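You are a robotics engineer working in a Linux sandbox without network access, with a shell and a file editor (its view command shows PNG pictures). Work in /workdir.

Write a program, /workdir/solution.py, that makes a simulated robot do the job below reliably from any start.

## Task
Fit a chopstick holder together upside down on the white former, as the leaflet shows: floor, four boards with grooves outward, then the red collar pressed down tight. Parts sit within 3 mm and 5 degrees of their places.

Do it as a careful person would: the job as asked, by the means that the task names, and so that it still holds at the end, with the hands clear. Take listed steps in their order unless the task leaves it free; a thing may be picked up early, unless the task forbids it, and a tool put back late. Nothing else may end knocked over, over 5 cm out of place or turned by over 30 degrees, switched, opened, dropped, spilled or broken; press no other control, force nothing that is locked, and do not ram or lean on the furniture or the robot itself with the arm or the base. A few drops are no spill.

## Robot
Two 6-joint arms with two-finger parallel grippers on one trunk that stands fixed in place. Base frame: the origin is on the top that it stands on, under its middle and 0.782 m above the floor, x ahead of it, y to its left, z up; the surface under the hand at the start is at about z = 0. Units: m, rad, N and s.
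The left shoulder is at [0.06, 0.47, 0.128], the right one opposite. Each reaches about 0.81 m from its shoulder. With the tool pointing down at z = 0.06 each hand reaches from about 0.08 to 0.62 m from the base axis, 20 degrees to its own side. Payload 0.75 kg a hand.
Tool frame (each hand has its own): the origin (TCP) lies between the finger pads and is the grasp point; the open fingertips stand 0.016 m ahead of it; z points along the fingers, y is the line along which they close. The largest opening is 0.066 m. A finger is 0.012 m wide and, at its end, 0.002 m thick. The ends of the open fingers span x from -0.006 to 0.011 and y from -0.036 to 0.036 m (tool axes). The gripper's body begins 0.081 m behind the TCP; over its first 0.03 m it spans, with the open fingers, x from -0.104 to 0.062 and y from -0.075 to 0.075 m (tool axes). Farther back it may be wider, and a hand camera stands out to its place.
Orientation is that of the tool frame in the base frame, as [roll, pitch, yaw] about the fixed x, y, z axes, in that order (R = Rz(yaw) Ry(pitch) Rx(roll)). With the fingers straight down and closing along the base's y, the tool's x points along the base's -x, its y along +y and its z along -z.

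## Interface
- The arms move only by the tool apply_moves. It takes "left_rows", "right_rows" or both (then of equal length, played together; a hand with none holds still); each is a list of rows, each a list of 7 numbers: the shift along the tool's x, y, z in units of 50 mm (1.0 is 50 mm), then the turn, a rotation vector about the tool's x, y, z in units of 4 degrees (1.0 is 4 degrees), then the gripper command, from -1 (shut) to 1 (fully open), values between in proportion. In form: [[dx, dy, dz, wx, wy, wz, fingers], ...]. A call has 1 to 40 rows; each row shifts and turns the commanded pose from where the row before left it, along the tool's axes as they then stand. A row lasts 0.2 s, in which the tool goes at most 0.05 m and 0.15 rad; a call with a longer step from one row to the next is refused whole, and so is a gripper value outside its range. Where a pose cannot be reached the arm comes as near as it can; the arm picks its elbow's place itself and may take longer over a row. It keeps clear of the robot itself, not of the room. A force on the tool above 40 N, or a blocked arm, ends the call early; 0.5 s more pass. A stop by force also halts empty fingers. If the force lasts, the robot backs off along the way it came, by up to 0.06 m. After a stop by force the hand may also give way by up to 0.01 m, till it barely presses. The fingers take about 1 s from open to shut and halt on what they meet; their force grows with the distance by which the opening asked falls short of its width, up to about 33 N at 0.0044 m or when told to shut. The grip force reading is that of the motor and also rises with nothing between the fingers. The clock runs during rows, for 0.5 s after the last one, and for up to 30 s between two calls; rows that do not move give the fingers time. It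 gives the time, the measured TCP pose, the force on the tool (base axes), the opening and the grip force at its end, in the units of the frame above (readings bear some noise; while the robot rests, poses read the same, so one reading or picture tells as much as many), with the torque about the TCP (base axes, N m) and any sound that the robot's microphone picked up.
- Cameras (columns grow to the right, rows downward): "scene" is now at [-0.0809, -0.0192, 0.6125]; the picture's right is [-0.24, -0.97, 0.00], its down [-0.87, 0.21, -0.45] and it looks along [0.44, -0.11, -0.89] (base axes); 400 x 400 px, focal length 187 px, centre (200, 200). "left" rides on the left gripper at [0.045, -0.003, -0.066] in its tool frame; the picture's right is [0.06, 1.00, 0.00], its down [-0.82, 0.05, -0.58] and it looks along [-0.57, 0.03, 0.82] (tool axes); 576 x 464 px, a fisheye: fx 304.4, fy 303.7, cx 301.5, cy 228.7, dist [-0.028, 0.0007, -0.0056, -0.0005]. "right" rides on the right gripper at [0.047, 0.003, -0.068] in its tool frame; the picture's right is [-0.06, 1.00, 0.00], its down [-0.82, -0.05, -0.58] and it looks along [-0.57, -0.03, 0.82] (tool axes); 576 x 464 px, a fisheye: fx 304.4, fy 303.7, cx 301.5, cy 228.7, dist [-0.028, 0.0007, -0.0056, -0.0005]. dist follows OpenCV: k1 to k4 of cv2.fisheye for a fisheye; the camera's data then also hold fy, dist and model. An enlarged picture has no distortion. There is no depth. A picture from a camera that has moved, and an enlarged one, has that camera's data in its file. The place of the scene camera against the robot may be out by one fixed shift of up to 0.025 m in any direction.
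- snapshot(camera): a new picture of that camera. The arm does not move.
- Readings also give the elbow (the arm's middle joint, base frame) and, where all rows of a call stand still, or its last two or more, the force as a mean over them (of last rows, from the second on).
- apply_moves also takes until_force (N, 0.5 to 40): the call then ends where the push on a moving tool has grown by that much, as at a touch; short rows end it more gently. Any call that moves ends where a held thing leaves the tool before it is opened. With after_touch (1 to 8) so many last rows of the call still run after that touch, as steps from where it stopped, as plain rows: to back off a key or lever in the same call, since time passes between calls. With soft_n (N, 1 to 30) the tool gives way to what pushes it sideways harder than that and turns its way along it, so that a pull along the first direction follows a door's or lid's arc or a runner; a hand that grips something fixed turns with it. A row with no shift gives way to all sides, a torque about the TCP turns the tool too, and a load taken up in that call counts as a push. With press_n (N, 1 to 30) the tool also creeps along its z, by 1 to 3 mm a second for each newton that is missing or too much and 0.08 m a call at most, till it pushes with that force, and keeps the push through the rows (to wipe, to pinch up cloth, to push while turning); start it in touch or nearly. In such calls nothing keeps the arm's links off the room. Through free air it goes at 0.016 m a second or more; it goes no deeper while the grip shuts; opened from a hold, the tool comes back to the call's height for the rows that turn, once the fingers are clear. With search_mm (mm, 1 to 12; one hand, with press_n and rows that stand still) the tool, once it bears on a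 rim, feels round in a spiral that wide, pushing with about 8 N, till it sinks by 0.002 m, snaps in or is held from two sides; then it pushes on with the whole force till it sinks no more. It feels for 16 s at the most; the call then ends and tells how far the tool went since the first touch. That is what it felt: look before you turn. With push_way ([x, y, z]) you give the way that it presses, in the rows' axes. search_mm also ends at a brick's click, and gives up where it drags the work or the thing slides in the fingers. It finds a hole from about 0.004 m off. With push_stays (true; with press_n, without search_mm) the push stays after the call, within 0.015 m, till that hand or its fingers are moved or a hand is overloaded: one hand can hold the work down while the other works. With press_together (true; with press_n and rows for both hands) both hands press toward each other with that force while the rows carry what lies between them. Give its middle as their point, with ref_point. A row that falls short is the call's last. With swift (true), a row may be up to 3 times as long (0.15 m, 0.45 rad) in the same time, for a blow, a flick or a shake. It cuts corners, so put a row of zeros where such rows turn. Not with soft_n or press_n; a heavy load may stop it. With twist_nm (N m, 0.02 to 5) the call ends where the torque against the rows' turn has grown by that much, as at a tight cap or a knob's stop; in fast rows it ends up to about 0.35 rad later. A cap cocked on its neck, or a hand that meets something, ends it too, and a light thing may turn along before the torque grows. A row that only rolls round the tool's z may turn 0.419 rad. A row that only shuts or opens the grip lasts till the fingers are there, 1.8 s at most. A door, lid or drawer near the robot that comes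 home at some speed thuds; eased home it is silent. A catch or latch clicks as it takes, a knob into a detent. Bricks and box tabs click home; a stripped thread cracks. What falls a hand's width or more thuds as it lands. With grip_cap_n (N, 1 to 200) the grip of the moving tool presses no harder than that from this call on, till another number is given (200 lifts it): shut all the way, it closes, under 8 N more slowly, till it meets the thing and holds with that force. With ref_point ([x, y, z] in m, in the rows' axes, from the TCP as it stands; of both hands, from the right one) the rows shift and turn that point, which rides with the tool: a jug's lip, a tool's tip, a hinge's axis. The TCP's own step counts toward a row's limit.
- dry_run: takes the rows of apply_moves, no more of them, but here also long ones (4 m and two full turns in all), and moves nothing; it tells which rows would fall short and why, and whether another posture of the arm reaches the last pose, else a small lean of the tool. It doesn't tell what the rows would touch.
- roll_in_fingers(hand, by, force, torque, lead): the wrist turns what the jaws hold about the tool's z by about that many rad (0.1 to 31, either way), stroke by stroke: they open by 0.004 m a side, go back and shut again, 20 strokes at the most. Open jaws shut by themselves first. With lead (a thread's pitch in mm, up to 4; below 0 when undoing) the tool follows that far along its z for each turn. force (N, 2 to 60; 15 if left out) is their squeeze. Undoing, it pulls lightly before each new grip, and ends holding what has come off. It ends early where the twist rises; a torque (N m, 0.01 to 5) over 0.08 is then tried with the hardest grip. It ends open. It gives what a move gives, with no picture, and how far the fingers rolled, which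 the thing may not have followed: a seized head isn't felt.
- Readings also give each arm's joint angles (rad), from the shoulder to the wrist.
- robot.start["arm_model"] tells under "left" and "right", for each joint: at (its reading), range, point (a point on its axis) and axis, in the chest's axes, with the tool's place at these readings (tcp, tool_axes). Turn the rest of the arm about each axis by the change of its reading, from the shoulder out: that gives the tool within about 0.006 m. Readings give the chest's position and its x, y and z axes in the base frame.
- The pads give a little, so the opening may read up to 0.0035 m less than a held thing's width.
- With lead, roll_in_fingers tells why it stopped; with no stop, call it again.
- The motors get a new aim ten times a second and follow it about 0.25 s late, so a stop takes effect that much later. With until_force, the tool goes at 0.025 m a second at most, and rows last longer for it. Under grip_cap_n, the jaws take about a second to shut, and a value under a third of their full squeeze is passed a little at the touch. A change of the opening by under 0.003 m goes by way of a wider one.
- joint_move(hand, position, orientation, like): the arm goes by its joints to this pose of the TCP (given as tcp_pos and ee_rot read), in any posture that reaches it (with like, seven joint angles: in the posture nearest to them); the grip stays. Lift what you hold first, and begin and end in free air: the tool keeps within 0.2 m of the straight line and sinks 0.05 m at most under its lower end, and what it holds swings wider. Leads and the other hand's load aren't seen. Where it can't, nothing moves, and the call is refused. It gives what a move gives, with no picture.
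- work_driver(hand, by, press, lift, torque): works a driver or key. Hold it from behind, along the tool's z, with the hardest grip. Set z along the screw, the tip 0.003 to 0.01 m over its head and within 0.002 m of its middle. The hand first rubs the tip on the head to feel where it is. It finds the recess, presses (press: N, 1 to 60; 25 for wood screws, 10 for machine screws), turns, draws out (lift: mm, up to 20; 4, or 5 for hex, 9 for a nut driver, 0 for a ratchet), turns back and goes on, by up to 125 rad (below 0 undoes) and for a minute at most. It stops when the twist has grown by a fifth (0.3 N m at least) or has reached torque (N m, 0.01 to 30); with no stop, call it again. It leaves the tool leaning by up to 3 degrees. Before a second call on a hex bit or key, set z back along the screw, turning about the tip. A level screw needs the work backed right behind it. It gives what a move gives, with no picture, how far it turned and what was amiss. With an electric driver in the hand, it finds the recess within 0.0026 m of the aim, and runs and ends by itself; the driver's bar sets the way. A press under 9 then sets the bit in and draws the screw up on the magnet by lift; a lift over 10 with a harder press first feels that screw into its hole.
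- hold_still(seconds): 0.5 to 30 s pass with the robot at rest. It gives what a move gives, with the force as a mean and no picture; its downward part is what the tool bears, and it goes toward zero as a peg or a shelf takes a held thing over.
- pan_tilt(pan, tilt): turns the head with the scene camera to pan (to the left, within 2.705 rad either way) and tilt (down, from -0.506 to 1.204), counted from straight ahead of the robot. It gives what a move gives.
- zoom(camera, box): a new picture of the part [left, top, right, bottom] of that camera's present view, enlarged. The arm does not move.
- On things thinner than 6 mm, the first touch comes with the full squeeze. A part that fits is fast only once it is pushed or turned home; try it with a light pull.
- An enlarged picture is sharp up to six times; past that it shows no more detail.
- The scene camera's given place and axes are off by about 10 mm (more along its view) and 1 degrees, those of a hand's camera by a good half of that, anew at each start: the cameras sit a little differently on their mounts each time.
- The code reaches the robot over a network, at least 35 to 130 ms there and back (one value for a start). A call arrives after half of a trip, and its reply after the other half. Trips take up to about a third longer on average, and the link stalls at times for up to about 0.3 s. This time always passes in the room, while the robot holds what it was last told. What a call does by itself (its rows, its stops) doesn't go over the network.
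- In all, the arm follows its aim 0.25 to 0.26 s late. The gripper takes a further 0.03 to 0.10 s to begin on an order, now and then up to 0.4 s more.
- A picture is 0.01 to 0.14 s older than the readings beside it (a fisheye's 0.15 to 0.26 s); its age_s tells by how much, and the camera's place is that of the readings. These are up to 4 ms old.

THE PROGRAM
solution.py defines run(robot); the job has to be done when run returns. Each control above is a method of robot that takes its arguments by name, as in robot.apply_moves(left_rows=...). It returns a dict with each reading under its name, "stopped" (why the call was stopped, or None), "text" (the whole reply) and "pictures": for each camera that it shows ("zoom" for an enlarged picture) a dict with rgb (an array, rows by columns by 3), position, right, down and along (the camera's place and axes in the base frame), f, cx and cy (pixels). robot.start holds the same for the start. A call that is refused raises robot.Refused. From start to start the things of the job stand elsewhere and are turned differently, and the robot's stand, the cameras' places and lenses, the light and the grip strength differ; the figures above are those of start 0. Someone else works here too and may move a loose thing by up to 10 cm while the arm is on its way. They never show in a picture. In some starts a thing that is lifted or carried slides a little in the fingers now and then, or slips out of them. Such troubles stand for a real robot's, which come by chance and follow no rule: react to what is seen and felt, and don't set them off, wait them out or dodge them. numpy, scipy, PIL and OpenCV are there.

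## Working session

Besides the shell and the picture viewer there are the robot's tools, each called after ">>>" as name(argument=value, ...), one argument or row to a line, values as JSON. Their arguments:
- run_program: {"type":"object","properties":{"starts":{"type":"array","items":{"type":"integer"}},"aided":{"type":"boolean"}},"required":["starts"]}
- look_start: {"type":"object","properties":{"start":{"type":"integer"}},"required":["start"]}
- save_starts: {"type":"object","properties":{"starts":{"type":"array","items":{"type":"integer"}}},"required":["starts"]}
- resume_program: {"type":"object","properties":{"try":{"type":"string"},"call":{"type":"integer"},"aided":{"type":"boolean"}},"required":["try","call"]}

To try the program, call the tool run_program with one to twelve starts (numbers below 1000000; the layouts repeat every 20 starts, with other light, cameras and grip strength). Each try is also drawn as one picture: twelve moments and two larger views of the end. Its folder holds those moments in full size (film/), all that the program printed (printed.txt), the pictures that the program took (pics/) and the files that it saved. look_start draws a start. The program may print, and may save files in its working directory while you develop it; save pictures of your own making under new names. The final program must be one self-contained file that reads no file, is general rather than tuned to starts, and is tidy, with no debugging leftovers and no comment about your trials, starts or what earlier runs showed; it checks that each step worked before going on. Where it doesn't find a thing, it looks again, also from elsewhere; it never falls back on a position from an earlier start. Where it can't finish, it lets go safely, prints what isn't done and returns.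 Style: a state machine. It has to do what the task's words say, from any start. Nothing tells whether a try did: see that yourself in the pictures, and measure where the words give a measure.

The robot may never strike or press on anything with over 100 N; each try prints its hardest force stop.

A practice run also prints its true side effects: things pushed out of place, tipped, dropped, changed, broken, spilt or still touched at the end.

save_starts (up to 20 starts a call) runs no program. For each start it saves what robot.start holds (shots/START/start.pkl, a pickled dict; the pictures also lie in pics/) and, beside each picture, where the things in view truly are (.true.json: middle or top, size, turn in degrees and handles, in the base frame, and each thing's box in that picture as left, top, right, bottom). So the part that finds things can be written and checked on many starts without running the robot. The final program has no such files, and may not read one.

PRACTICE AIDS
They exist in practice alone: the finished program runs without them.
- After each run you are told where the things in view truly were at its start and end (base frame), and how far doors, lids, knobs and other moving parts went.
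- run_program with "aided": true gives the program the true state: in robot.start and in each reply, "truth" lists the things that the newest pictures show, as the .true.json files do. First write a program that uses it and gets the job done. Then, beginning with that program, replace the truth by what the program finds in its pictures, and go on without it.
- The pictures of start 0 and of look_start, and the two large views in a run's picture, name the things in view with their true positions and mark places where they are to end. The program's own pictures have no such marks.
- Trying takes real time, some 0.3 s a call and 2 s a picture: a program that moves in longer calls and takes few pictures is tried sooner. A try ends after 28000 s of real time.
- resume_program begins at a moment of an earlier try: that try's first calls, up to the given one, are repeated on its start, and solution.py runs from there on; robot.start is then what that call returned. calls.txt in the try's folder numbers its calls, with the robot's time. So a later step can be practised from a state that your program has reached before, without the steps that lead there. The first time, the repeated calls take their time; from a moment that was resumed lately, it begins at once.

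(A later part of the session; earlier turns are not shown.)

```bash
cd /workdir; grep -n "" runs/042_start777/out.txt | sed -n '/call 350/,$p' | cut -c1-220 | head -150
```

```text
452:    ! call 350 right at [255.1 -170.6 166.4 | 26.6 -168.7 2.4] ["right joints allow a turn about the tool's z of: [2.269, -3.665]", 'stopped in row 25 (right hand): the held thing left the tool; the commanded pose is
453:Trouble in PLACE_BOARD: stopped in row 25 (right hand): the held thing left the tool; the commanded pose is now the measured one
454:>> recover far wide board call 350 pic 93 t 543.4
455:    # grip left 66.0 F 0.1 moved [0.0 -0.0 0.1 | -0.0 -0.0 0.0] call 351
456:    # grip right 66.0 F 0.1 moved [-0.4 0.2 -0.1 | -0.1 0.2 0.4] call 354
457:    . pic 93 scene FORMER sup 0.83 d [-4.0 1.8 0.1 | -0.0 -0.1 -5.3]
458:    . pic 94 scene FORMER sup 0.82 d [-0.3 0.2 0.5 | -0.1 -0.0 -0.0]
459:>> review far wide board call 356 pic 95 t 550.5
460:    . pic 95 right FORMER sup 0.66 d [-0.5 -0.4 -0.2 | 0.0 -0.1 -0.1]
461:    . pic 95 right NARROW sup 0.87 d [0.0 0.6 0.2 | -0.2 -0.1 0.0]
462:    . pic 95 right NARROW sup 0.87 d [-0.0 0.6 0.3 | -0.2 -3.1 0.0]
463:    . pic 95 right NARROW sup 0.87 d [-0.1 0.6 0.1 | -0.2 -9.1 -0.0]
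464:    . pic 95 right NARROW sup 0.27 d [0.1 -0.8 0.4 | 0.4 5.5 -0.2]
465:    . pic 95 right NARROW sup 0.26 d [-0.0 -0.8 -0.0 | 0.4 -0.2 -0.2]
466:    . pic 95 right NARROW sup 0.91 d [0.1 -0.4 0.1 | 0.1 0.1 -0.0]
467:    . pic 95 right NARROW sup 0.91 d [0.0 -0.4 0.0 | 0.1 -2.8 -0.0]
468:    . pic 95 right NARROW sup 0.39 d [-0.1 -0.5 -0.2 | 0.1 -6.1 -0.0]
469:    . pic 95 right NARROW sup 0.33 d [-0.0 2.1 -0.1 | -0.5 -0.9 0.0]
470:    . pic 95 right NARROW sup 0.30 d [-0.1 0.1 -0.5 | 0.0 -5.0 -0.3]
471:    . pic 95 right WIDE sup 0.42 d [-0.0 -0.5 -0.3 | 0.1 -0.6 0.1]
472:    . pic 95 right WIDE sup 0.43 d [-0.1 -0.5 -0.3 | 0.1 -3.6 0.1]
473:    . pic 95 right WIDE sup 0.48 d [0.1 -0.7 -0.7 | 0.4 4.3 -0.0]
474:    . pic 95 right WIDE sup 0.91 d [-0.1 -0.4 1.1 | 0.1 0.6 0.1]
475:    . pic 95 right WIDE sup 0.90 d [-0.2 -0.5 0.9 | 0.1 -5.3 0.1]
476:    . pic 95 right WIDE sup 0.39 d [0.0 0.1 -0.0 | -0.0 0.0 -0.2]
477:    . pic 95 right WIDE sup 0.34 d [-0.0 -2.2 0.1 | 0.5 -3.0 0.0]
478:    . pic 95 right WIDE sup 0.26 d [-0.0 0.3 -0.1 | -0.1 -2.0 -0.2]
479:    . pic 95 right WIDE sup 0.27 d [-0.2 0.5 -0.3 | -0.0 -7.8 -0.1]
480:    . pic 95 right WIDE sup 0.22 d [0.1 -0.3 0.4 | -0.0 3.8 0.4]
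481:    . pic 96 right FORMER sup 0.73 d [-0.4 0.0 -0.1 | 0.0 -0.1 -0.1]
482:    . pic 96 right WIDE sup 0.43 d [0.0 0.4 -0.1 | -0.3 -0.4 -0.3]
483:    . pic 96 right WIDE sup 0.43 d [-0.0 0.4 -0.2 | -0.3 -3.3 -0.4]
484:    . pic 96 right WIDE sup 0.42 d [-0.2 0.4 -0.5 | -0.1 -9.2 -0.4]
485:    . pic 96 right WIDE sup 0.26 d [0.1 2.4 0.7 | -0.3 4.6 0.0]
486:    . pic 96 right WIDE sup 0.29 d [0.0 1.8 -0.0 | 0.1 1.8 -0.1]
487:    . pic 97 right FORMER sup 0.76 d [-0.2 -0.1 -0.4 | -0.2 0.4 -0.1]
488:    . pic 97 right WIDE sup 0.46 d [-0.0 -0.4 -0.2 | 0.1 -1.1 0.1]
489:    . pic 97 right WIDE sup 0.46 d [-0.1 -0.5 -0.3 | 0.1 -4.0 0.1]
490:    . pic 97 right WIDE sup 0.41 d [-0.2 2.0 -0.5 | -0.5 -9.9 0.2]
491:    . pic 97 right WIDE sup 0.28 d [0.1 1.0 0.4 | -0.1 4.8 -0.1]
492:    . pic 97 right WIDE sup 0.33 d [0.1 -2.1 0.9 | 0.2 2.8 0.1]
493:   REVIEW [0.3 0.3 1.2|0.2 0.6 -0.1] [-0.1 0.8 0.2|-0.2 -0.1 0.0] [0.2 -0.6 0.1|0.1 0.1 -0.0] [15.9 -0.5 -1.1|0.1 15.6 0.1]
494:>> lean_board far wide board call 365 pic 98 t 564.6
495:    # grip right 0.0 F 23.7 moved [-0.2 -0.2 -0.1 | 0.1 0.0 0.1] call 366
496:    ~ settle right 1.5 -> 0.7 in 1 call 369
497:>> review far wide board call 374 pic 98 t 591.4
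498:    . pic 98 right FORMER sup 0.73 d [-0.1 -0.1 0.0 | 0.0 -0.4 -0.0]
499:    . pic 98 right NARROW sup 0.86 d [0.0 1.1 -0.0 | -0.3 -0.2 0.0]
500:    . pic 98 right NARROW sup 0.86 d [-0.0 1.1 -0.1 | -0.3 -3.1 0.0]
501:    . pic 98 right NARROW sup 0.85 d [-0.1 1.1 -0.1 | -0.3 -9.0 0.0]
502:    . pic 98 right NARROW sup 0.32 d [0.1 -0.4 0.6 | 0.3 5.3 -0.5]
503:    . pic 98 right NARROW sup 0.30 d [-0.0 -0.6 -0.1 | 0.1 -0.3 -0.2]
504:    . pic 98 right NARROW sup 0.83 d [0.1 -0.8 0.1 | 0.2 0.1 -0.0]
505:    . pic 98 right NARROW sup 0.83 d [0.0 -0.8 0.0 | 0.2 -2.9 0.0]
506:    . pic 98 right NARROW sup 0.32 d [-0.1 -0.3 -0.0 | 0.0 -5.9 -0.2]
507:    . pic 98 right NARROW sup 0.33 d [-0.1 2.1 -0.1 | -0.4 -2.6 -0.0]
508:    . pic 98 right NARROW sup 0.30 d [-0.1 -0.6 -0.8 | 0.2 -5.5 -0.3]
509:    . pic 98 right WIDE sup 0.89 d [0.0 -0.7 0.5 | 0.1 -0.6 0.1]
510:    . pic 98 right WIDE sup 0.89 d [-0.0 -0.7 0.4 | 0.1 -3.6 0.1]
511:    . pic 98 right WIDE sup 0.38 d [-0.1 -1.5 0.2 | 0.3 -6.5 -0.2]
512:    . pic 98 right WIDE sup 0.22 d [-0.0 0.0 0.1 | 0.0 -0.2 0.1]
513:    . pic 98 right WIDE sup 0.21 d [-0.1 1.9 -0.5 | -0.3 -3.6 -0.2]
514:    . pic 98 right WIDE sup 0.39 d [0.0 0.2 -0.1 | -0.0 0.3 0.1]
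515:    . pic 98 right WIDE sup 0.40 d [-0.0 3.3 0.2 | -0.7 -2.7 -0.1]
516:    . pic 98 right WIDE sup 0.27 d [-0.0 0.9 -0.0 | -0.1 -1.6 -0.1]
517:    . pic 98 right WIDE sup 0.25 d [-0.2 0.9 -0.4 | -0.0 -7.4 -0.1]
518:    . pic 98 right WIDE sup 0.20 d [0.0 0.5 -0.4 | 0.0 -1.1 -0.3]
519:    . pic 99 right FORMER sup 0.84 d [-0.0 0.2 0.1 | 0.0 -0.2 -0.0]
520:    . pic 99 right WIDE sup 0.42 d [-0.0 0.3 -0.3 | -0.1 -0.2 0.1]
521:    . pic 99 right WIDE sup 0.42 d [-0.1 0.3 -0.4 | -0.1 -3.1 0.1]
522:    . pic 99 right WIDE sup 0.42 d [-0.2 0.3 -0.5 | -0.2 -9.0 0.1]
523:    . pic 99 right WIDE sup 0.28 d [0.1 2.4 0.9 | -0.2 4.4 -0.0]
524:    . pic 99 right WIDE sup 0.33 d [0.0 2.3 0.3 | -0.4 1.5 -0.3]
525:    . pic 100 right FORMER sup 0.86 d [-0.1 -0.2 0.3 | -0.3 -0.0 0.0]
526:    . pic 100 right WIDE sup 0.45 d [-0.0 -0.4 -0.1 | 0.1 -0.5 -0.1]
527:    . pic 100 right WIDE sup 0.45 d [-0.1 -0.4 -0.1 | 0.1 -3.5 -0.1]
528:    . pic 100 right WIDE sup 0.40 d [-0.2 2.2 -0.3 | -0.5 -9.3 0.1]
529:    . pic 100 right WIDE sup 0.27 d [0.1 0.6 0.4 | -0.1 3.1 0.2]
530:    . pic 100 right WIDE sup 0.28 d [-0.0 -0.2 -0.3 | 0.1 0.0 -0.1]
531:   REVIEW [0.3 0.3 1.2|0.2 0.6 -0.1] [-0.1 1.4 -0.0|-0.3 -0.2 0.0] [0.2 -1.0 0.1|0.2 0.1 -0.0] [-0.5 -0.8 0.5|0.1 -0.6 0.1]
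532:>> survey far wide board call 383 pic 101 t 602.3
533:    . pic 101 scene WIDE sup 0.66 d [-5.1 -4.6 0.8 | 0.5 0.3 10.9]
534:    . pic 101 scene WIDE sup 0.48 d [1.8 1.4 0.6 | 0.2 -1.5 3.4]
535:    . pic 101 scene WIDE sup 0.44 d [-0.1 -0.8 -0.0 | -0.1 0.0 -1.4]
536:    . pic 101 scene WIDE sup 0.56 d [-0.6 -0.6 0.5 | 0.0 -0.9 3.2]
537:    . pic 101 scene WIDE sup 0.52 d [1.8 3.5 -0.6 | 0.3 0.4 3.0]
538:    . pic 101 scene WIDE sup 0.60 d [0.3 -0.3 0.1 | -0.2 0.0 7.1]
539:    . pic 101 scene WIDE sup 0.53 d [0.8 1.7 -0.1 | 0.2 -0.4 17.5]
540:    . pic 101 scene WIDE sup 0.36 d [0.5 -5.2 0.3 | -0.3 -0.1 -1.5]
541:    . pic 101 scene WIDE sup 0.34 d [9.4 0.1 -1.2 | -0.0 -0.2 -2.1]
542:    . pic 101 scene WIDE sup 0.56 d [-1.5 1.4 0.0 | 0.1 0.1 2.6]
543:    . pic 101 scene WIDE sup 0.46 d [0.0 -1.2 -0.0 | -0.2 -0.0 0.3]
544:    . pic 101 scene WIDE sup 0.48 d [-1.1 -0.9 -0.0 | -0.2 -0.1 -3.2]
545:    . pic 101 scene WIDE sup 0.56 d [15.0 -0.5 -2.8 | 0.1 -0.2 -2.1]
546:    . pic 101 scene WIDE sup 0.44 d [-1.2 0.3 -0.2 | -0.2 -0.1 -3.3]
547:    . pic 101 scene WIDE sup 0.54 d [-3.9 -4.2 -0.4 | 0.1 -0.2 3.9]
548:    . pic 101 scene WIDE sup 0.43 d [3.3 1.3 -0.5 | 0.3 -0.1 8.7]
549:    . pic 101 scene WIDE sup 0.47 d [0.8 -3.0 -0.1 | -0.1 -0.1 2.8]
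550:    . pic 101 scene WIDE sup 0.47 d [-1.3 2.7 0.1 | 0.3 0.1 4.4]
551:    . pic 101 scene WIDE sup 0.54 d [-7.2 1.6 -0.9 | -0.0 0.3 3.8]
552:    . pic 101 scene WIDE sup 0.30 d [1.6 -1.7 0.0 | -0.1 -0.1 2.3]
553:    . pic 101 scene WIDE sup 0.54 d [-1.5 6.7 0.3 | -0.1 -1.0 -0.2]
554:    . pic 101 scene WIDE sup 0.00 d [0.0 0.0 0.0 | 0.0 0.0 -0.0]
555:    . pic 101 scene WIDE sup 0.47 d [2.2 -1.1 0.6 | -0.0 -1.6 0.5]
556:    . pic 101 scene WIDE sup 0.52 d [2.6 -1.2 -0.4 | 0.0 -0.3 -0.4]
557:    . pic 104 scene WIDE sup 0.51 d [-2.1 0.6 -1.5 | 0.3 3.1 0.6]
558:    . pic 102 scene WIDE sup 0.40 d [-1.6 -0.0 0.0 | -0.0 0.1 -5.0]
559:    . pic 102 scene WIDE sup 0.58 d [0.7 1.9 0.3 | 0.4 -0.2 -2.7]
560:    . pic 102 scene WIDE sup 0.62 d [-3.1 -6.1 -0.0 | -0.1 0.1 1.7]
561:    . pic 102 scene WIDE sup 0.49 d [-3.2 -12.1 0.1 | 0.1 -0.0 -1.5]
562:    . pic 102 scene WIDE sup 0.68 d [-1.0 -0.7 0.2 | -0.2 0.0 -4.7]
563:    . pic 102 scene WIDE sup 0.62 d [-0.6 -0.8 0.3 | 0.5 -0.8 14.0]
564:    . pic 102 scene WIDE sup 0.42 d [1.6 -2.6 -0.5 | 0.1 0.2 4.3]
565:    . pic 102 scene WIDE sup 0.52 d [1.8 -0.6 -0.5 | 0.2 0.3 -0.3]
566:    . pic 102 scene WIDE sup 0.41 d [-0.6 -0.2 0.0 | -0.1 0.1 -2.2]
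567:    . pic 102 scene WIDE sup 0.34 d [-7.3 1.1 0.1 | 0.0 0.0 -4.4]
568:    . pic 102 scene WIDE sup 0.52 d [-3.0 -1.4 0.1 | -0.2 0.9 -3.2]
569:    . pic 102 scene WIDE sup 0.62 d [20.3 -3.6 -3.3 | -0.4 -0.4 -13.4]
570:    . pic 102 scene WIDE sup 0.64 d [2.0 11.4 0.1 | -0.1 0.1 -0.1]
571:    . pic 102 scene WIDE sup 0.54 d [0.6 -0.6 -0.0 | -0.1 -0.1 -1.1]
572:    . pic 102 scene WIDE sup 0.57 d [5.6 0.5 0.2 | -0.4 0.3 11.3]
573:    . pic 102 scene WIDE sup 0.51 d [2.1 -1.7 0.5 | 0.0 0.0 4.4]
574:    . pic 102 scene WIDE sup 0.53 d [1.2 -0.1 0.3 | -0.2 0.1 -0.8]
575:    . pic 102 scene WIDE sup 0.34 d [0.5 0.5 0.0 | 0.0 -0.1 -2.6]
576:    . pic 102 scene WIDE sup 0.00 d [0.0 -0.0 0.0 | 0.0 0.0 -0.0]
577:    . pic 102 scene WIDE sup 0.50 d [0.7 -6.7 -0.5 | 0.4 -0.4 -1.4]
578:    . pic 102 scene WIDE sup 0.00 d [0.0 -0.0 0.0 | 0.0 -0.0 0.0]
579:    . pic 102 scene WIDE sup 0.00 d [-0.0 -0.0 0.0 | 0.0 0.0 0.0]
580:    . pic 105 scene WIDE sup 0.64 d [-3.7 0.7 -0.6 | -0.3 3.4 -1.2]
581:    . pic 106 scene WIDE sup 0.42 d [-2.4 -0.3 -0.6 | 0.7 2.3 -0.6]
582:    . pic 107 scene WIDE sup 0.46 d [-1.9 -3.3 0.8 | -2.9 2.0 -1.2]
583:    . pic 108 scene WIDE sup 0.58 d [-0.5 0.5 0.3 | 0.4 0.2 0.2]
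584:    . pic 103 scene WIDE sup 0.35 d [-4.4 5.0 -0.6 | 0.4 -0.2 -6.6]
585:    . pic 103 scene WIDE sup 0.36 d [1.0 0.5 0.2 | -0.1 -0.1 1.9]
586:    . pic 103 scene WIDE sup 0.50 d [1.2 -1.7 -0.1 | -0.1 -0.3 -4.0]
587:    . pic 103 scene WIDE sup 0.42 d [0.2 -1.3 -0.1 | 0.2 -0.2 5.0]
588:    . pic 103 scene WIDE sup 0.45 d [0.8 -0.1 -0.2 | 0.1 0.1 -0.0]
589:    . pic 103 scene WIDE sup 0.55 d [-0.1 -1.1 0.3 | 0.0 -0.2 -6.5]
590:    . pic 103 scene WIDE sup 0.34 d [0.4 1.6 -0.3 | -0.1 -0.2 -0.9]
591:    . pic 103 scene WIDE sup 0.44 d [1.5 0.9 0.2 | -0.0 0.1 -0.9]
592:    . pic 103 scene WIDE sup 0.53 d [1.9 0.7 0.1 | 0.2 -0.3 4.7]
593:    . pic 103 scene WIDE sup 0.35 d [1.9 -4.7 0.1 | -0.6 -0.6 -17.6]
594:    . pic 103 scene WIDE sup 0.33 d [-0.9 -0.5 0.2 | 0.1 0.0 1.8]
595:    . pic 103 scene WIDE sup 0.55 d [0.1 0.0 0.0 | 0.1 -0.1 -3.1]
596:    . pic 103 scene WIDE sup 0.54 d [0.9 -1.0 0.2 | -0.1 0.3 0.6]
597:    . pic 103 scene WIDE sup 0.52 d [2.5 -1.5 0.5 | 0.1 0.1 3.6]
598:    . pic 103 scene WIDE sup 0.58 d [1.0 1.4 0.3 | -0.1 -0.1 -5.5]
599:    . pic 103 scene WIDE sup 0.39 d [0.9 0.5 0.2 | -0.0 0.1 1.0]
600:    . pic 103 scene WIDE sup 0.50 d [2.0 -16.9 -0.3 | -0.0 -0.0 -1.8]
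601:    . pic 103 scene WIDE sup 0.37 d [-1.9 -0.2 0.2 | -0.1 0.1 4.0]
```

View /workdir/runs/042_start777/film.png

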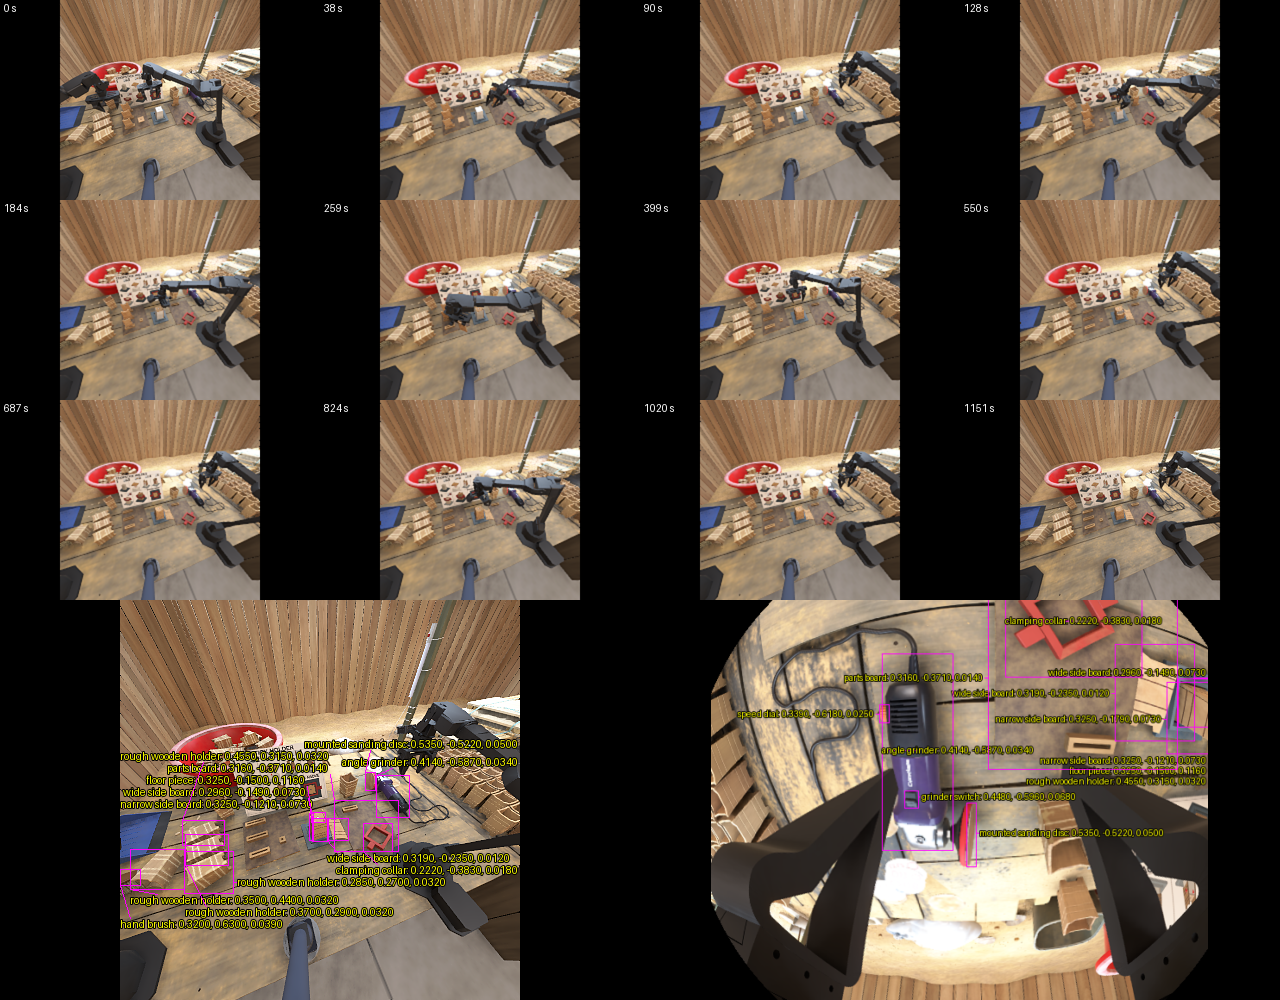

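```bash
cd /workdir; grep -n "" runs/042_start777/out.txt | sed -n '/call 350/,$p' | grep -v "scene " | grep -vE "right (NARROW|FORMER)" | awk '/>> pick/{p=1} />> review/{p=0} />> survey/{p=0} p' | cut -c1-250 | head -90; cat dev/show.py | head -40
```

```text
698:>> pick far wide board call 397 pic 111 t 649.4
699:    . pic 111 right WIDE sup 0.85 d [1.0 0.8 -1.0 | -0.1 1.0 -0.2]
700:    ~ settle right 1.2 -> 0.3 in 2 call 403
701:    . pic 112 right WIDE sup 0.87 d [1.1 -0.1 0.3 | -0.0 -0.3 0.1]
702:    ~ settle right 8.2 -> 8.1 in 4 call 409
703:    . pic 113 right WIDE sup 0.88 d [-0.8 -1.0 -0.1 | -0.3 -0.1 0.3]
704:    ! call 414 right at [361.9 -244.7 35.8 | -158.8 7.3 38.9] ["right joints allow a turn about the tool's z of: [5.76, -0.175]", 'stops so far: 1, the hardest at 40 N', 'stopped in row 2 (right hand): the force on the tool passed its limit at 40
705:Trouble in PICK: stopped in row 2 (right hand): the force on the tool passed its limit at 40 N (the readings are from after the stop); the commanded pose is now the measured one
706:>> recover far wide board call 414 pic 114 t 674.0
707:    # grip left 66.0 F 0.1 moved [-0.0 0.0 -0.0 | 0.0 0.0 -0.0] call 415
708:    # grip right 66.0 F 0.1 moved [0.1 0.0 -0.0 | -0.0 -0.0 -0.0] call 419
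912:>> pick far wide board call 443 pic 128 t 746.1
913:    . pic 128 right WIDE sup 0.91 d [-0.0 -0.3 0.5 | 0.2 0.5 -0.5]
914:    ~ settle right 1.0 -> 0.7 in 2 call 449
915:    . pic 129 right WIDE sup 0.79 d [0.3 0.4 0.0 | -0.2 1.3 0.5]
916:    ~ settle right 9.8 -> 9.9 in 4 call 455
917:    . pic 130 right WIDE sup 0.89 d [0.0 -1.0 -0.4 | 0.2 -1.1 -0.4]
918:    ! call 459 right at [369.8 -245.4 32.8 | -6.3 -150.7 -22.7] ["right joints allow a turn about the tool's z of: [2.618, -3.316]", 'stops so far: 2, the hardest at 41 N', 'stopped in row 2 (right hand): the force on the tool passed its limit at
919:Trouble in PICK: stopped in row 2 (right hand): the force on the tool passed its limit at 41 N (the readings are from after the stop); the commanded pose is now the measured one
920:>> recover far wide board call 459 pic 131 t 767.3
921:    # grip left 66.0 F 0.1 moved [-0.0 0.0 -0.0 | 0.0 0.0 -0.0] call 460
922:    # grip right 66.0 F 0.0 moved [0.2 0.0 -0.1 | -0.0 -0.0 -0.0] call 464
1125:>> pick far wide board call 488 pic 145 t 823.7
1126:    . pic 145 right WIDE sup 0.86 d [-0.5 -0.3 -0.8 | 0.1 1.2 -0.4]
1127:    ~ settle right 0.5 -> 0.5 in 0 call 492
1128:    . pic 146 right WIDE sup 0.78 d [1.0 -0.0 0.2 | -0.0 -0.1 -0.0]
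1129:    ! call 495 right at [364.8 -243.8 34.8 | -163.2 10.4 14.7] ["right joints allow a turn about the tool's z of: [5.76, -0.349]", 'stops so far: 3, the hardest at 47 N', 'stopped in row 2 (right hand): the force on the tool passed its limit at 
1130:Trouble in PICK: stopped in row 2 (right hand): the force on the tool passed its limit at 47 N (the readings are from after the stop); the commanded pose is now the measured one
1131:>> recover far wide board call 495 pic 147 t 836.0
1132:    # grip left 66.0 F 0.0 moved [0.0 0.0 -0.0 | -0.0 -0.0 -0.0] call 496
1133:    # grip right 66.0 F 0.0 moved [-0.0 -0.1 -0.3 | 0.0 -0.1 0.0] call 500
1335:>> pick far wide board call 523 pic 160 t 907.5
1336:>> push_free far wide board call 523 pic 160 t 907.5
1337:Trouble in PUSH_FREE: no hand can get at the far wide board
1338:>> recover far wide board call 523 pic 160 t 907.5
1339:    # grip left 66.0 F 0.0 moved [0.0 0.0 -0.0 | -0.0 -0.0 -0.0] call 524
1340:    # grip right 66.0 F 0.1 moved [-0.1 0.0 -0.2 | -0.1 -0.0 -0.0] call 527
1544:>> pick far wide board call 552 pic 175 t 965.9
1545:>> push_free far wide board call 552 pic 175 t 965.9
1546:Trouble in PUSH_FREE: no hand can get at the far wide board
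1547:>> recover far wide board call 552 pic 175 t 965.9
1548:    # grip left 66.0 F 0.1 moved [0.0 0.0 -0.0 | -0.0 -0.0 -0.0] call 553
1549:    # grip right 66.0 F 0.0 moved [-0.1 -0.3 -0.2 | -0.1 -0.1 0.1] call 556
1751:>> pick far wide board call 579 pic 188 t 1024.9
1752:>> push_free far wide board call 579 pic 188 t 1024.9
1753:Trouble in PUSH_FREE: no hand can get at the far wide board
1754:>> recover far wide board call 579 pic 188 t 1024.9
1755:    # grip left 66.0 F 0.0 moved [0.0 0.0 -0.0 | -0.0 -0.0 -0.0] call 580
1756:    # grip right 66.0 F 0.1 moved [-0.1 -0.0 -0.2 | 0.0 0.0 0.1] call 583
1960:>> pick far wide board call 608 pic 203 t 1085.8
1961:>> push_free far wide board call 608 pic 203 t 1085.8
1962:Trouble in PUSH_FREE: no hand can get at the far wide board
1963:>> recover far wide board call 608 pic 203 t 1085.8
1964:    # grip left 66.0 F 0.1 moved [0.0 0.0 -0.0 | -0.0 -0.0 -0.0] call 609
1965:    # grip right 66.0 F 0.0 moved [-0.1 -0.0 -0.2 | 0.0 0.0 -0.0] call 612
2169:>> pick far wide board call 637 pic 218 t 1144.4
2170:>> push_free far wide board call 637 pic 218 t 1144.4
2171:Trouble in PUSH_FREE: no hand can get at the far wide board
2172:>> finish far wide board call 637 pic 218 t 1144.4
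2173:Not in place: far wide board, collar.
2174:cpu 303 s, 218 pictures
"""show.py RUN idx-expr cols size : pictures with fitted (green) and expected (red) edges"""
import sys; sys.path.insert(0,'/workdir/dev')
from lib import *
log=load(sys.argv[1]); idx=list(eval(sys.argv[2])); ims=[]; labs=[]
for i in idx:
    e=log[i]; v=view_of(e); im=cv2.resize(v.rgb,None,fx=2,fy=2,interpolation=cv2.INTER_CUBIC); lab=f"{i%len(log)} {e['cam']} {e['tag']}"
    bestf={}
    for f in e['fits']:
        if f['shape']!='fingers' and f['support']>=bestf.get(f['shape'],f)['support']: bestf[f['shape']]=f
    for f in bestf.values():
        v.pose=f['pose']; v.masked=np.unpackbits(f['mask'])[:v.masked.size].reshape(v.masked.shape)
        oth=[(globals()[n],T) for n,T in f['others'] if n!='fingers']
        if len(sys.argv)<=5: draw(v,globals()[f['shape']],f['in_camera'],oth,im,col=(0,255,255) if f['shape']=='FORMER' else (0,255,0),most=120)
        lab+=' %.2f'%f['support']
    ims.append(im); labs.append(lab)
mont(ims,int(sys.argv[3]),int(sys.argv[4]),labels=labs)
```

```bash
cd /workdir; python3 dev/show.py 042_start777 "[109,110,111,113,128,130,145,146]" 4 400
```

```text
(no output)
```

View /tmp/m.png

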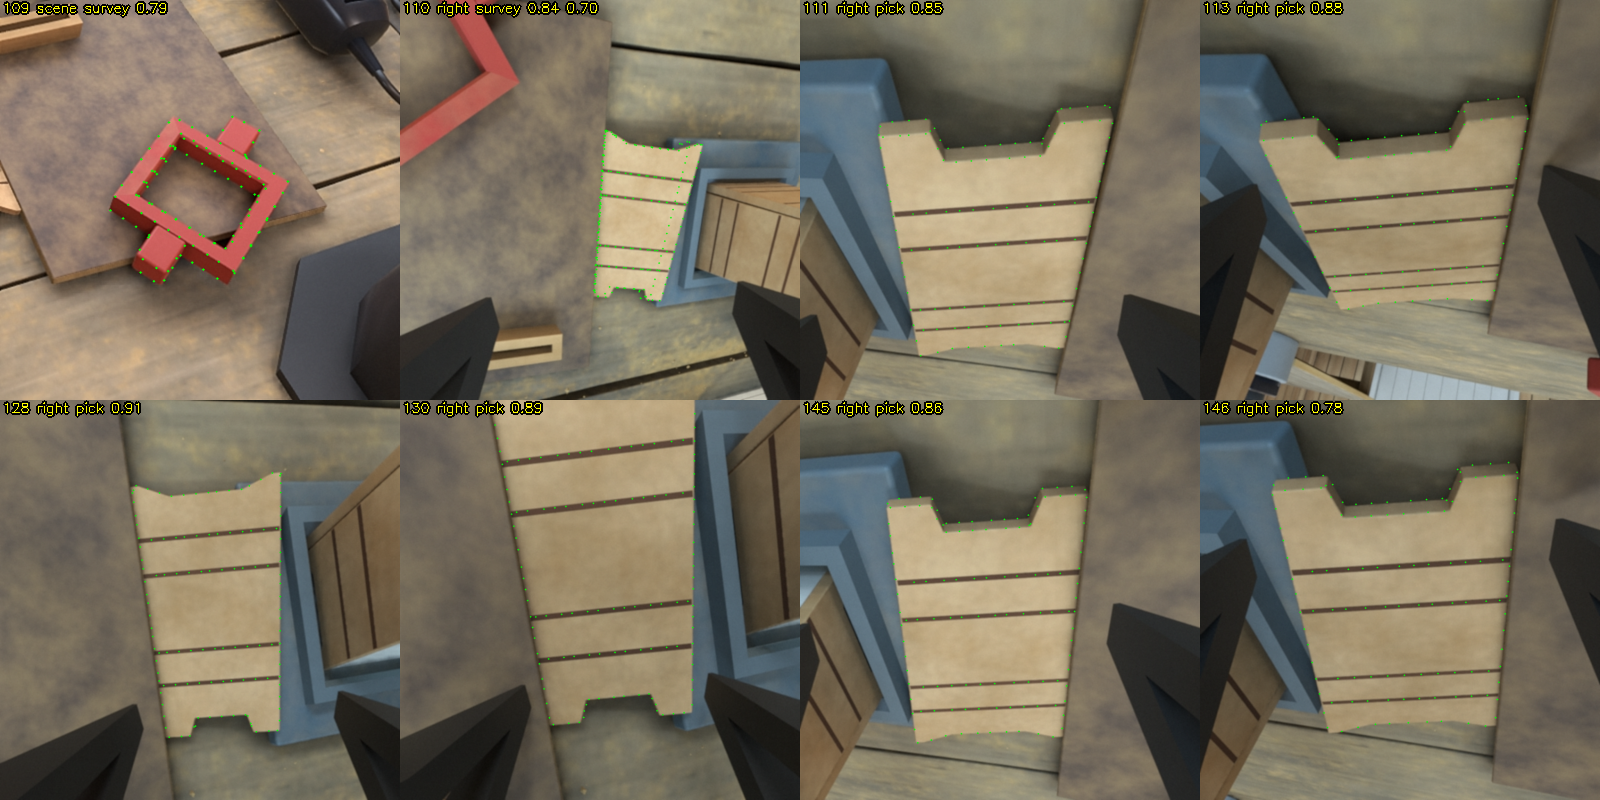

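```bash
cd /workdir; grep -n "" runs/042_start721/out.txt | grep -v "scene " | awk '/>> pick collar/{c++} c>=1' | awk '/>> review/{p=0} />> survey/{p=0} />> (pick|place|recover|push)/{p=1} p' | cut -c1-210 | head -75; grep -n "" runs/042_start721/out.txt | sed -n '/>> pick floor/,/>> recover/p' | head -40 | cut -c1-200
```

```text
1147:>> pick collar call 543 pic 194 t 758.7
1148:    . pic 194 right COLLAR sup 0.91 d [-0.8 1.2 -0.3 | -0.0 0.1 -0.0]
1149:    ~ settle right 0.9 -> 0.6 in 2 call 549
1150:    . pic 195 right COLLAR sup 0.92 d [-0.0 0.4 0.1 | 0.0 -0.0 -0.0]
1151:    ~ settle right 0.3 -> 0.3 in 0 call 551
1152:    . pic 196 right COLLAR sup 0.91 d [0.0 -0.2 -0.1 | -0.0 0.0 -0.0]
1153:    # grip right 21.1 F 31.0 moved [0.0 0.6 1.1 | -0.3 0.1 0.0] call 553
1154:    . pic 197 right COLLAR sup 0.90 d [-0.4 0.7 0.9 | 0.4 0.1 -0.5]
1155:    . pic 197 right COLLAR sup 0.90 d [-0.4 0.7 0.9 | 0.4 0.1 -0.5]
1156:>> place_collar collar call 555 pic 198 t 778.3
1157:    . pic 198 right COLLAR sup 0.55 d [1.7 -1.0 0.8 | 0.2 2.2 -0.1]
1158:    . pic 198 right COLLAR sup 0.47 d [0.0 -0.1 0.6 | -0.3 -0.1 0.4]
1159:    . pic 198 right COLLAR sup 0.49 d [-0.0 0.4 0.4 | 1.4 -0.1 0.4]
1160:    . pic 198 right COLLAR sup 0.57 d [-0.3 -0.2 -1.8 | -1.8 1.0 0.2]
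1161:    . pic 198 right COLLAR sup 0.57 d [-1.3 -1.8 3.6 | -2.8 -4.3 1.2]
1162:    . pic 198 right COLLAR sup 0.53 d [-5.0 -0.7 7.7 | -1.7 2.6 1.9]
1163:   SLID COLLAR pic 198 [ 2.97 -0.35 15.69] [-2.81 -4.29  1.15] tips now [64.39 -0.26 18.63]
1164:    . pic 198 right FORMER sup 0.94 d [0.2 0.1 0.4 | -0.1 -0.1 -0.0]
1165:    = held vs seat [-1.6 0.3 77.6 | -2.5 -4.4 1.3] [-3.2, -2.5, -1.6]
1166:    ~ settle right 2.3 -> 0.5 in 3 call 563
1167:    . pic 199 right COLLAR sup 0.44 d [-2.2 -1.6 5.2 | 0.3 3.7 1.1]
1168:    . pic 199 right COLLAR sup 0.51 d [0.1 -5.0 4.8 | -4.6 8.6 2.5]
1169:    . pic 199 right COLLAR sup 0.68 d [-2.9 3.4 38.9 | 2.8 26.6 -2.9]
1170:    . pic 199 right COLLAR sup 0.55 d [-4.5 5.3 20.9 | 4.7 21.4 -2.7]
1171:    . pic 199 right COLLAR sup 0.43 d [4.8 -0.5 -0.3 | 0.9 -2.1 1.3]
1172:    . pic 199 right COLLAR sup 0.45 d [1.1 5.4 -9.2 | 2.5 -16.1 -2.0]
1173:   SLID COLLAR pic 199 [ 4.97 -0.05 -6.48] [ 2.82 26.61 -2.93] tips now [69.36 -0.32 12.15]
1174:    . pic 199 right FORMER sup 0.93 d [0.5 0.2 0.9 | -0.1 -0.1 -0.0]
1175:    = held vs seat [-2.8 2.8 125.3 | 2.6 26.7 -3.0] [-3.6, -1.8, -1.0]
1176:    ~ settle right 2.6 -> 0.5 in 3 call 568
1177:    . pic 200 right COLLAR sup 0.36 d [-0.6 -4.0 1.2 | -0.7 1.0 2.1]
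1178:    . pic 200 right COLLAR sup 0.34 d [-6.7 -1.8 25.7 | -0.0 15.7 1.2]
1179:    . pic 200 right COLLAR sup 0.35 d [-13.5 -2.7 26.6 | -0.4 5.9 2.1]
1180:    . pic 200 right COLLAR sup 0.34 d [-10.5 -0.8 35.1 | 0.2 17.3 0.9]
1181:    . pic 200 right COLLAR sup 0.40 d [-1.1 0.2 -1.8 | 0.0 0.8 -0.3]
1182:    . pic 200 right COLLAR sup 0.45 d [10.1 -2.4 28.1 | 0.9 19.6 0.8]
1183:Trouble in PLACE_COLLAR: the part is not where it was in the fingers
1184:>> recover collar call 569 pic 201 t 795.1
1185:    # grip left 66.0 F 0.0 moved [-0.0 0.0 0.0 | -0.0 0.0 -0.0] call 570
1186:    # grip right 66.0 F 0.1 moved [-0.1 -0.5 -0.4 | -0.0 -0.0 0.2] call 573
1254:>> pick collar call 591 pic 210 t 825.8
1255:    . pic 210 right COLLAR sup 0.92 d [11.6 -0.7 10.2 | -1.1 -2.0 0.4]
1256:    ~ settle right 0.5 -> 0.5 in 0 call 595
1257:    . pic 211 right COLLAR sup 0.91 d [-0.0 0.1 -0.3 | 0.1 -0.0 -0.0]
1258:    ! call 597 right at [250.0 -526.3 56.1 | 118.6 116.9 42.7] ["right hand out of reach, approached as far as the arm can: row 1 (row 1: the arm would meet the robot's body; short by 0.003 m and 0.0 rad)"
1259:Trouble in PICK: the right arm fell short
1260:>> recover collar call 597 pic 212 t 838.9
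1261:    # grip left 66.0 F 0.1 moved [-0.0 0.0 0.0 | -0.0 0.0 -0.0] call 598
1262:    # grip right 66.0 F 0.1 moved [-0.2 0.2 -0.3 | 0.1 -0.1 -0.2] call 603
1330:>> pick collar call 621 pic 221 t 870.3
1331:    . pic 221 right COLLAR sup 0.92 d [11.6 -0.7 9.6 | -1.0 -2.0 0.4]
1332:    ~ settle right 1.5 -> 0.5 in 1 call 626
1333:    . pic 222 right COLLAR sup 0.91 d [0.0 -0.3 0.3 | 0.0 -0.0 -0.0]
1334:    ! call 628 right at [250.3 -526.7 55.8 | 118.7 116.9 42.5] ["right hand out of reach, approached as far as the arm can: row 1 (row 1: the arm would meet the robot's body; short by 0.005 m and 0.0 rad)"
1335:Trouble in PICK: the right arm fell short
1336:>> recover collar call 628 pic 223 t 884.8
1337:    # grip left 66.0 F 0.0 moved [-0.0 0.0 0.0 | -0.0 0.0 -0.0] call 629
1338:    # grip right 66.0 F 0.0 moved [-0.4 0.1 -0.3 | -0.1 0.3 -0.1] call 634
1406:>> pick collar call 652 pic 232 t 916.4
1407:    . pic 232 right COLLAR sup 0.91 d [11.6 -0.7 9.9 | -1.0 -2.0 0.4]
1408:    ~ settle right 1.3 -> 0.2 in 3 call 659
1409:    . pic 233 right COLLAR sup 0.91 d [-0.4 0.1 -0.1 | 0.0 -0.0 -0.0]
1410:    ! call 661 right at [253.2 -526.0 53.7 | 118.0 117.0 42.9] ["right hand out of reach, approached as far as the arm can: row 2 (row 2: the arm would meet the robot's body; short by 0.005 m and 0.0 rad)"
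1411:Trouble in PICK: the right arm fell short
1412:>> recover collar call 661 pic 234 t 933.9
1413:    # grip left 66.0 F 0.1 moved [-0.0 0.0 0.0 | -0.0 0.0 -0.0] call 662
1414:    # grip right 66.0 F 0.1 moved [-0.2 0.1 -0.3 | 0.1 0.0 -0.1] call 667
1482:>> pick collar call 685 pic 243 t 965.6
1483:>> push_free collar call 685 pic 243 t 965.6
1484:    # grip right 0.0 F 21.9 moved [-0.4 -0.8 -0.5 | -0.1 0.0 0.0] call 686
1485:    ~ settle right 0.7 -> 0.4 in 1 call 689
1486:Trouble in PUSH_FREE: the collar could not be gripped and was pushed aside
1487:>> recover collar call 690 pic 243 t 982.7
1488:    # grip left 66.0 F 0.0 moved [-0.0 0.0 0.0 | -0.0 0.0 -0.0] call 691
1489:    # grip right 65.8 F 0.0 moved [-0.9 1.1 -0.5 | -0.1 0.2 -0.3] call 695
159:>> pick floor call 62 pic 31 t 88.3
160:    . pic 31 right FLOOR sup 0.98 d [2.1 1.6 -1.8 | -0.2 -0.3 0.0]
161:    ~ settle right 1.1 -> 0.8 in 3 call 69
162:    . pic 32 right FLOOR sup 0.95 d [-0.6 0.0 0.3 | -0.1 0.2 0.1]
163:    ~ settle right 2.1 -> 1.0 in 2 call 73
164:    . pic 33 right FLOOR sup 0.89 d [0.2 -0.3 -0.2 | -0.1 0.1 0.1]
165:    # grip right 47.3 F 31.2 moved [-1.6 -0.7 0.0 | 0.2 -0.3 -0.0] call 75
166:    . pic 34 right FLOOR sup 0.90 d [1.4 -0.1 -0.3 | 0.3 -0.4 -1.1]
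167:    . pic 34 right FLOOR sup 0.90 d [1.4 -0.1 -0.2 | 0.4 -0.5 -1.2]
168:>> place_floor floor call 77 pic 35 t 118.4
169:    ! call 78 right None ['heard: thud']
170:    . pic 35 right FLOOR sup 0.30 d [-0.2 -0.5 0.1 | -0.4 -0.2 -0.3]
171:    . pic 35 right FLOOR sup 0.55 d [-5.5 1.3 4.7 | -2.3 -9.4 1.7]
172:    . pic 35 right FLOOR sup 0.62 d [-8.2 -0.3 -0.4 | -3.5 -13.1 2.9]
173:    . pic 35 right FLOOR sup 0.45 d [2.5 1.1 -22.0 | -1.3 12.4 -2.9]
174:    . pic 35 right FLOOR sup 0.51 d [3.8 0.7 -12.5 | 2.3 4.2 -1.4]
175:    . pic 35 right FLOOR sup 0.75 d [4.2 0.6 -2.1 | -0.7 -1.6 -0.2]
176:   SLID FLOOR pic 35 [-4.06 -0.57 38.25] [-0.69 -1.65 -0.21] tips now [-6.58 -0.69 37.  ]
177:    . pic 35 right FORMER sup 0.95 d [0.2 -0.5 0.5 | 0.2 -0.0 -0.0]
178:    = held vs seat [1.2 0.0 -1.8 | -0.0 -0.5 -0.0] [0.5, 1.0, 1.4]
179:    ~ settle right 5.7 -> 0.4 in 2 call 84
180:    . pic 36 right FLOOR sup 0.29 d [-1.0 1.7 -0.2 | 1.6 0.7 -0.2]
181:    . pic 36 right FLOOR sup 0.76 d [1.2 -0.3 -11.5 | -0.2 -0.7 -0.0]
182:   SLID FLOOR pic 36 [-0.62  0.16 11.55] [-0.2  -0.75 -0.03] tips now [-7.2  -0.53 48.55]
183:    . pic 36 right FORMER sup 0.88 d [-0.0 -0.7 -0.2 | 0.0 0.1 -0.1]
184:    = held vs seat [1.2 0.0 -0.9 | 0.1 -0.2 -0.0] [-0.1, 0.3, 0.9]
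185:    ~ settle right 2.3 -> 0.7 in 4 call 90
186:    . pic 37 right FLOOR sup 0.49 d [4.2 -1.8 -0.4 | -0.5 -1.0 -0.2]
187:    . pic 37 right FLOOR sup 0.76 d [1.8 0.5 -11.0 | 0.0 -0.5 -0.3]
188:   SLID FLOOR pic 37 [-1.23 -0.55 11.06] [ 0.02 -0.51 -0.28] tips now [-8.43 -1.08 59.61]
189:    . pic 37 right FORMER sup 0.88 d [0.1 -0.6 0.1 | 0.1 0.0 -0.0]
190:    = held vs seat [1.4 0.1 -1.0 | 0.1 -0.4 -0.0] [-2.9, -2.6, -1.3]
191:    ~ settle right 3.0 -> 0.9 in 6 call 98
192:    . pic 38 right FLOOR sup 0.48 d [6.1 1.6 -1.9 | 0.7 -7.0 -0.5]
193:    . pic 38 right FLOOR sup 0.75 d [1.3 0.6 -11.2 | 0.1 -0.4 -0.2]
194:   SLID FLOOR pic 38 [-0.78 -0.46 11.3 ] [ 0.15 -0.45 -0.19] tips now [-9.21 -1.53 70.91]
195:    . pic 38 right FORMER sup 0.88 d [-0.0 -0.7 0.7 | 0.0 0.0 -0.1]
196:    = held vs seat [1.5 0.1 -0.9 | 0.1 -0.2 -0.1] [-1.8, -2.2, 0.3]
197:    ~ settle right 1.9 -> 0.6 in 5 call 105
198:    . pic 39 right FLOOR sup 0.63 d [3.5 0.9 -2.3 | 0.6 -1.7 -0.2]
```

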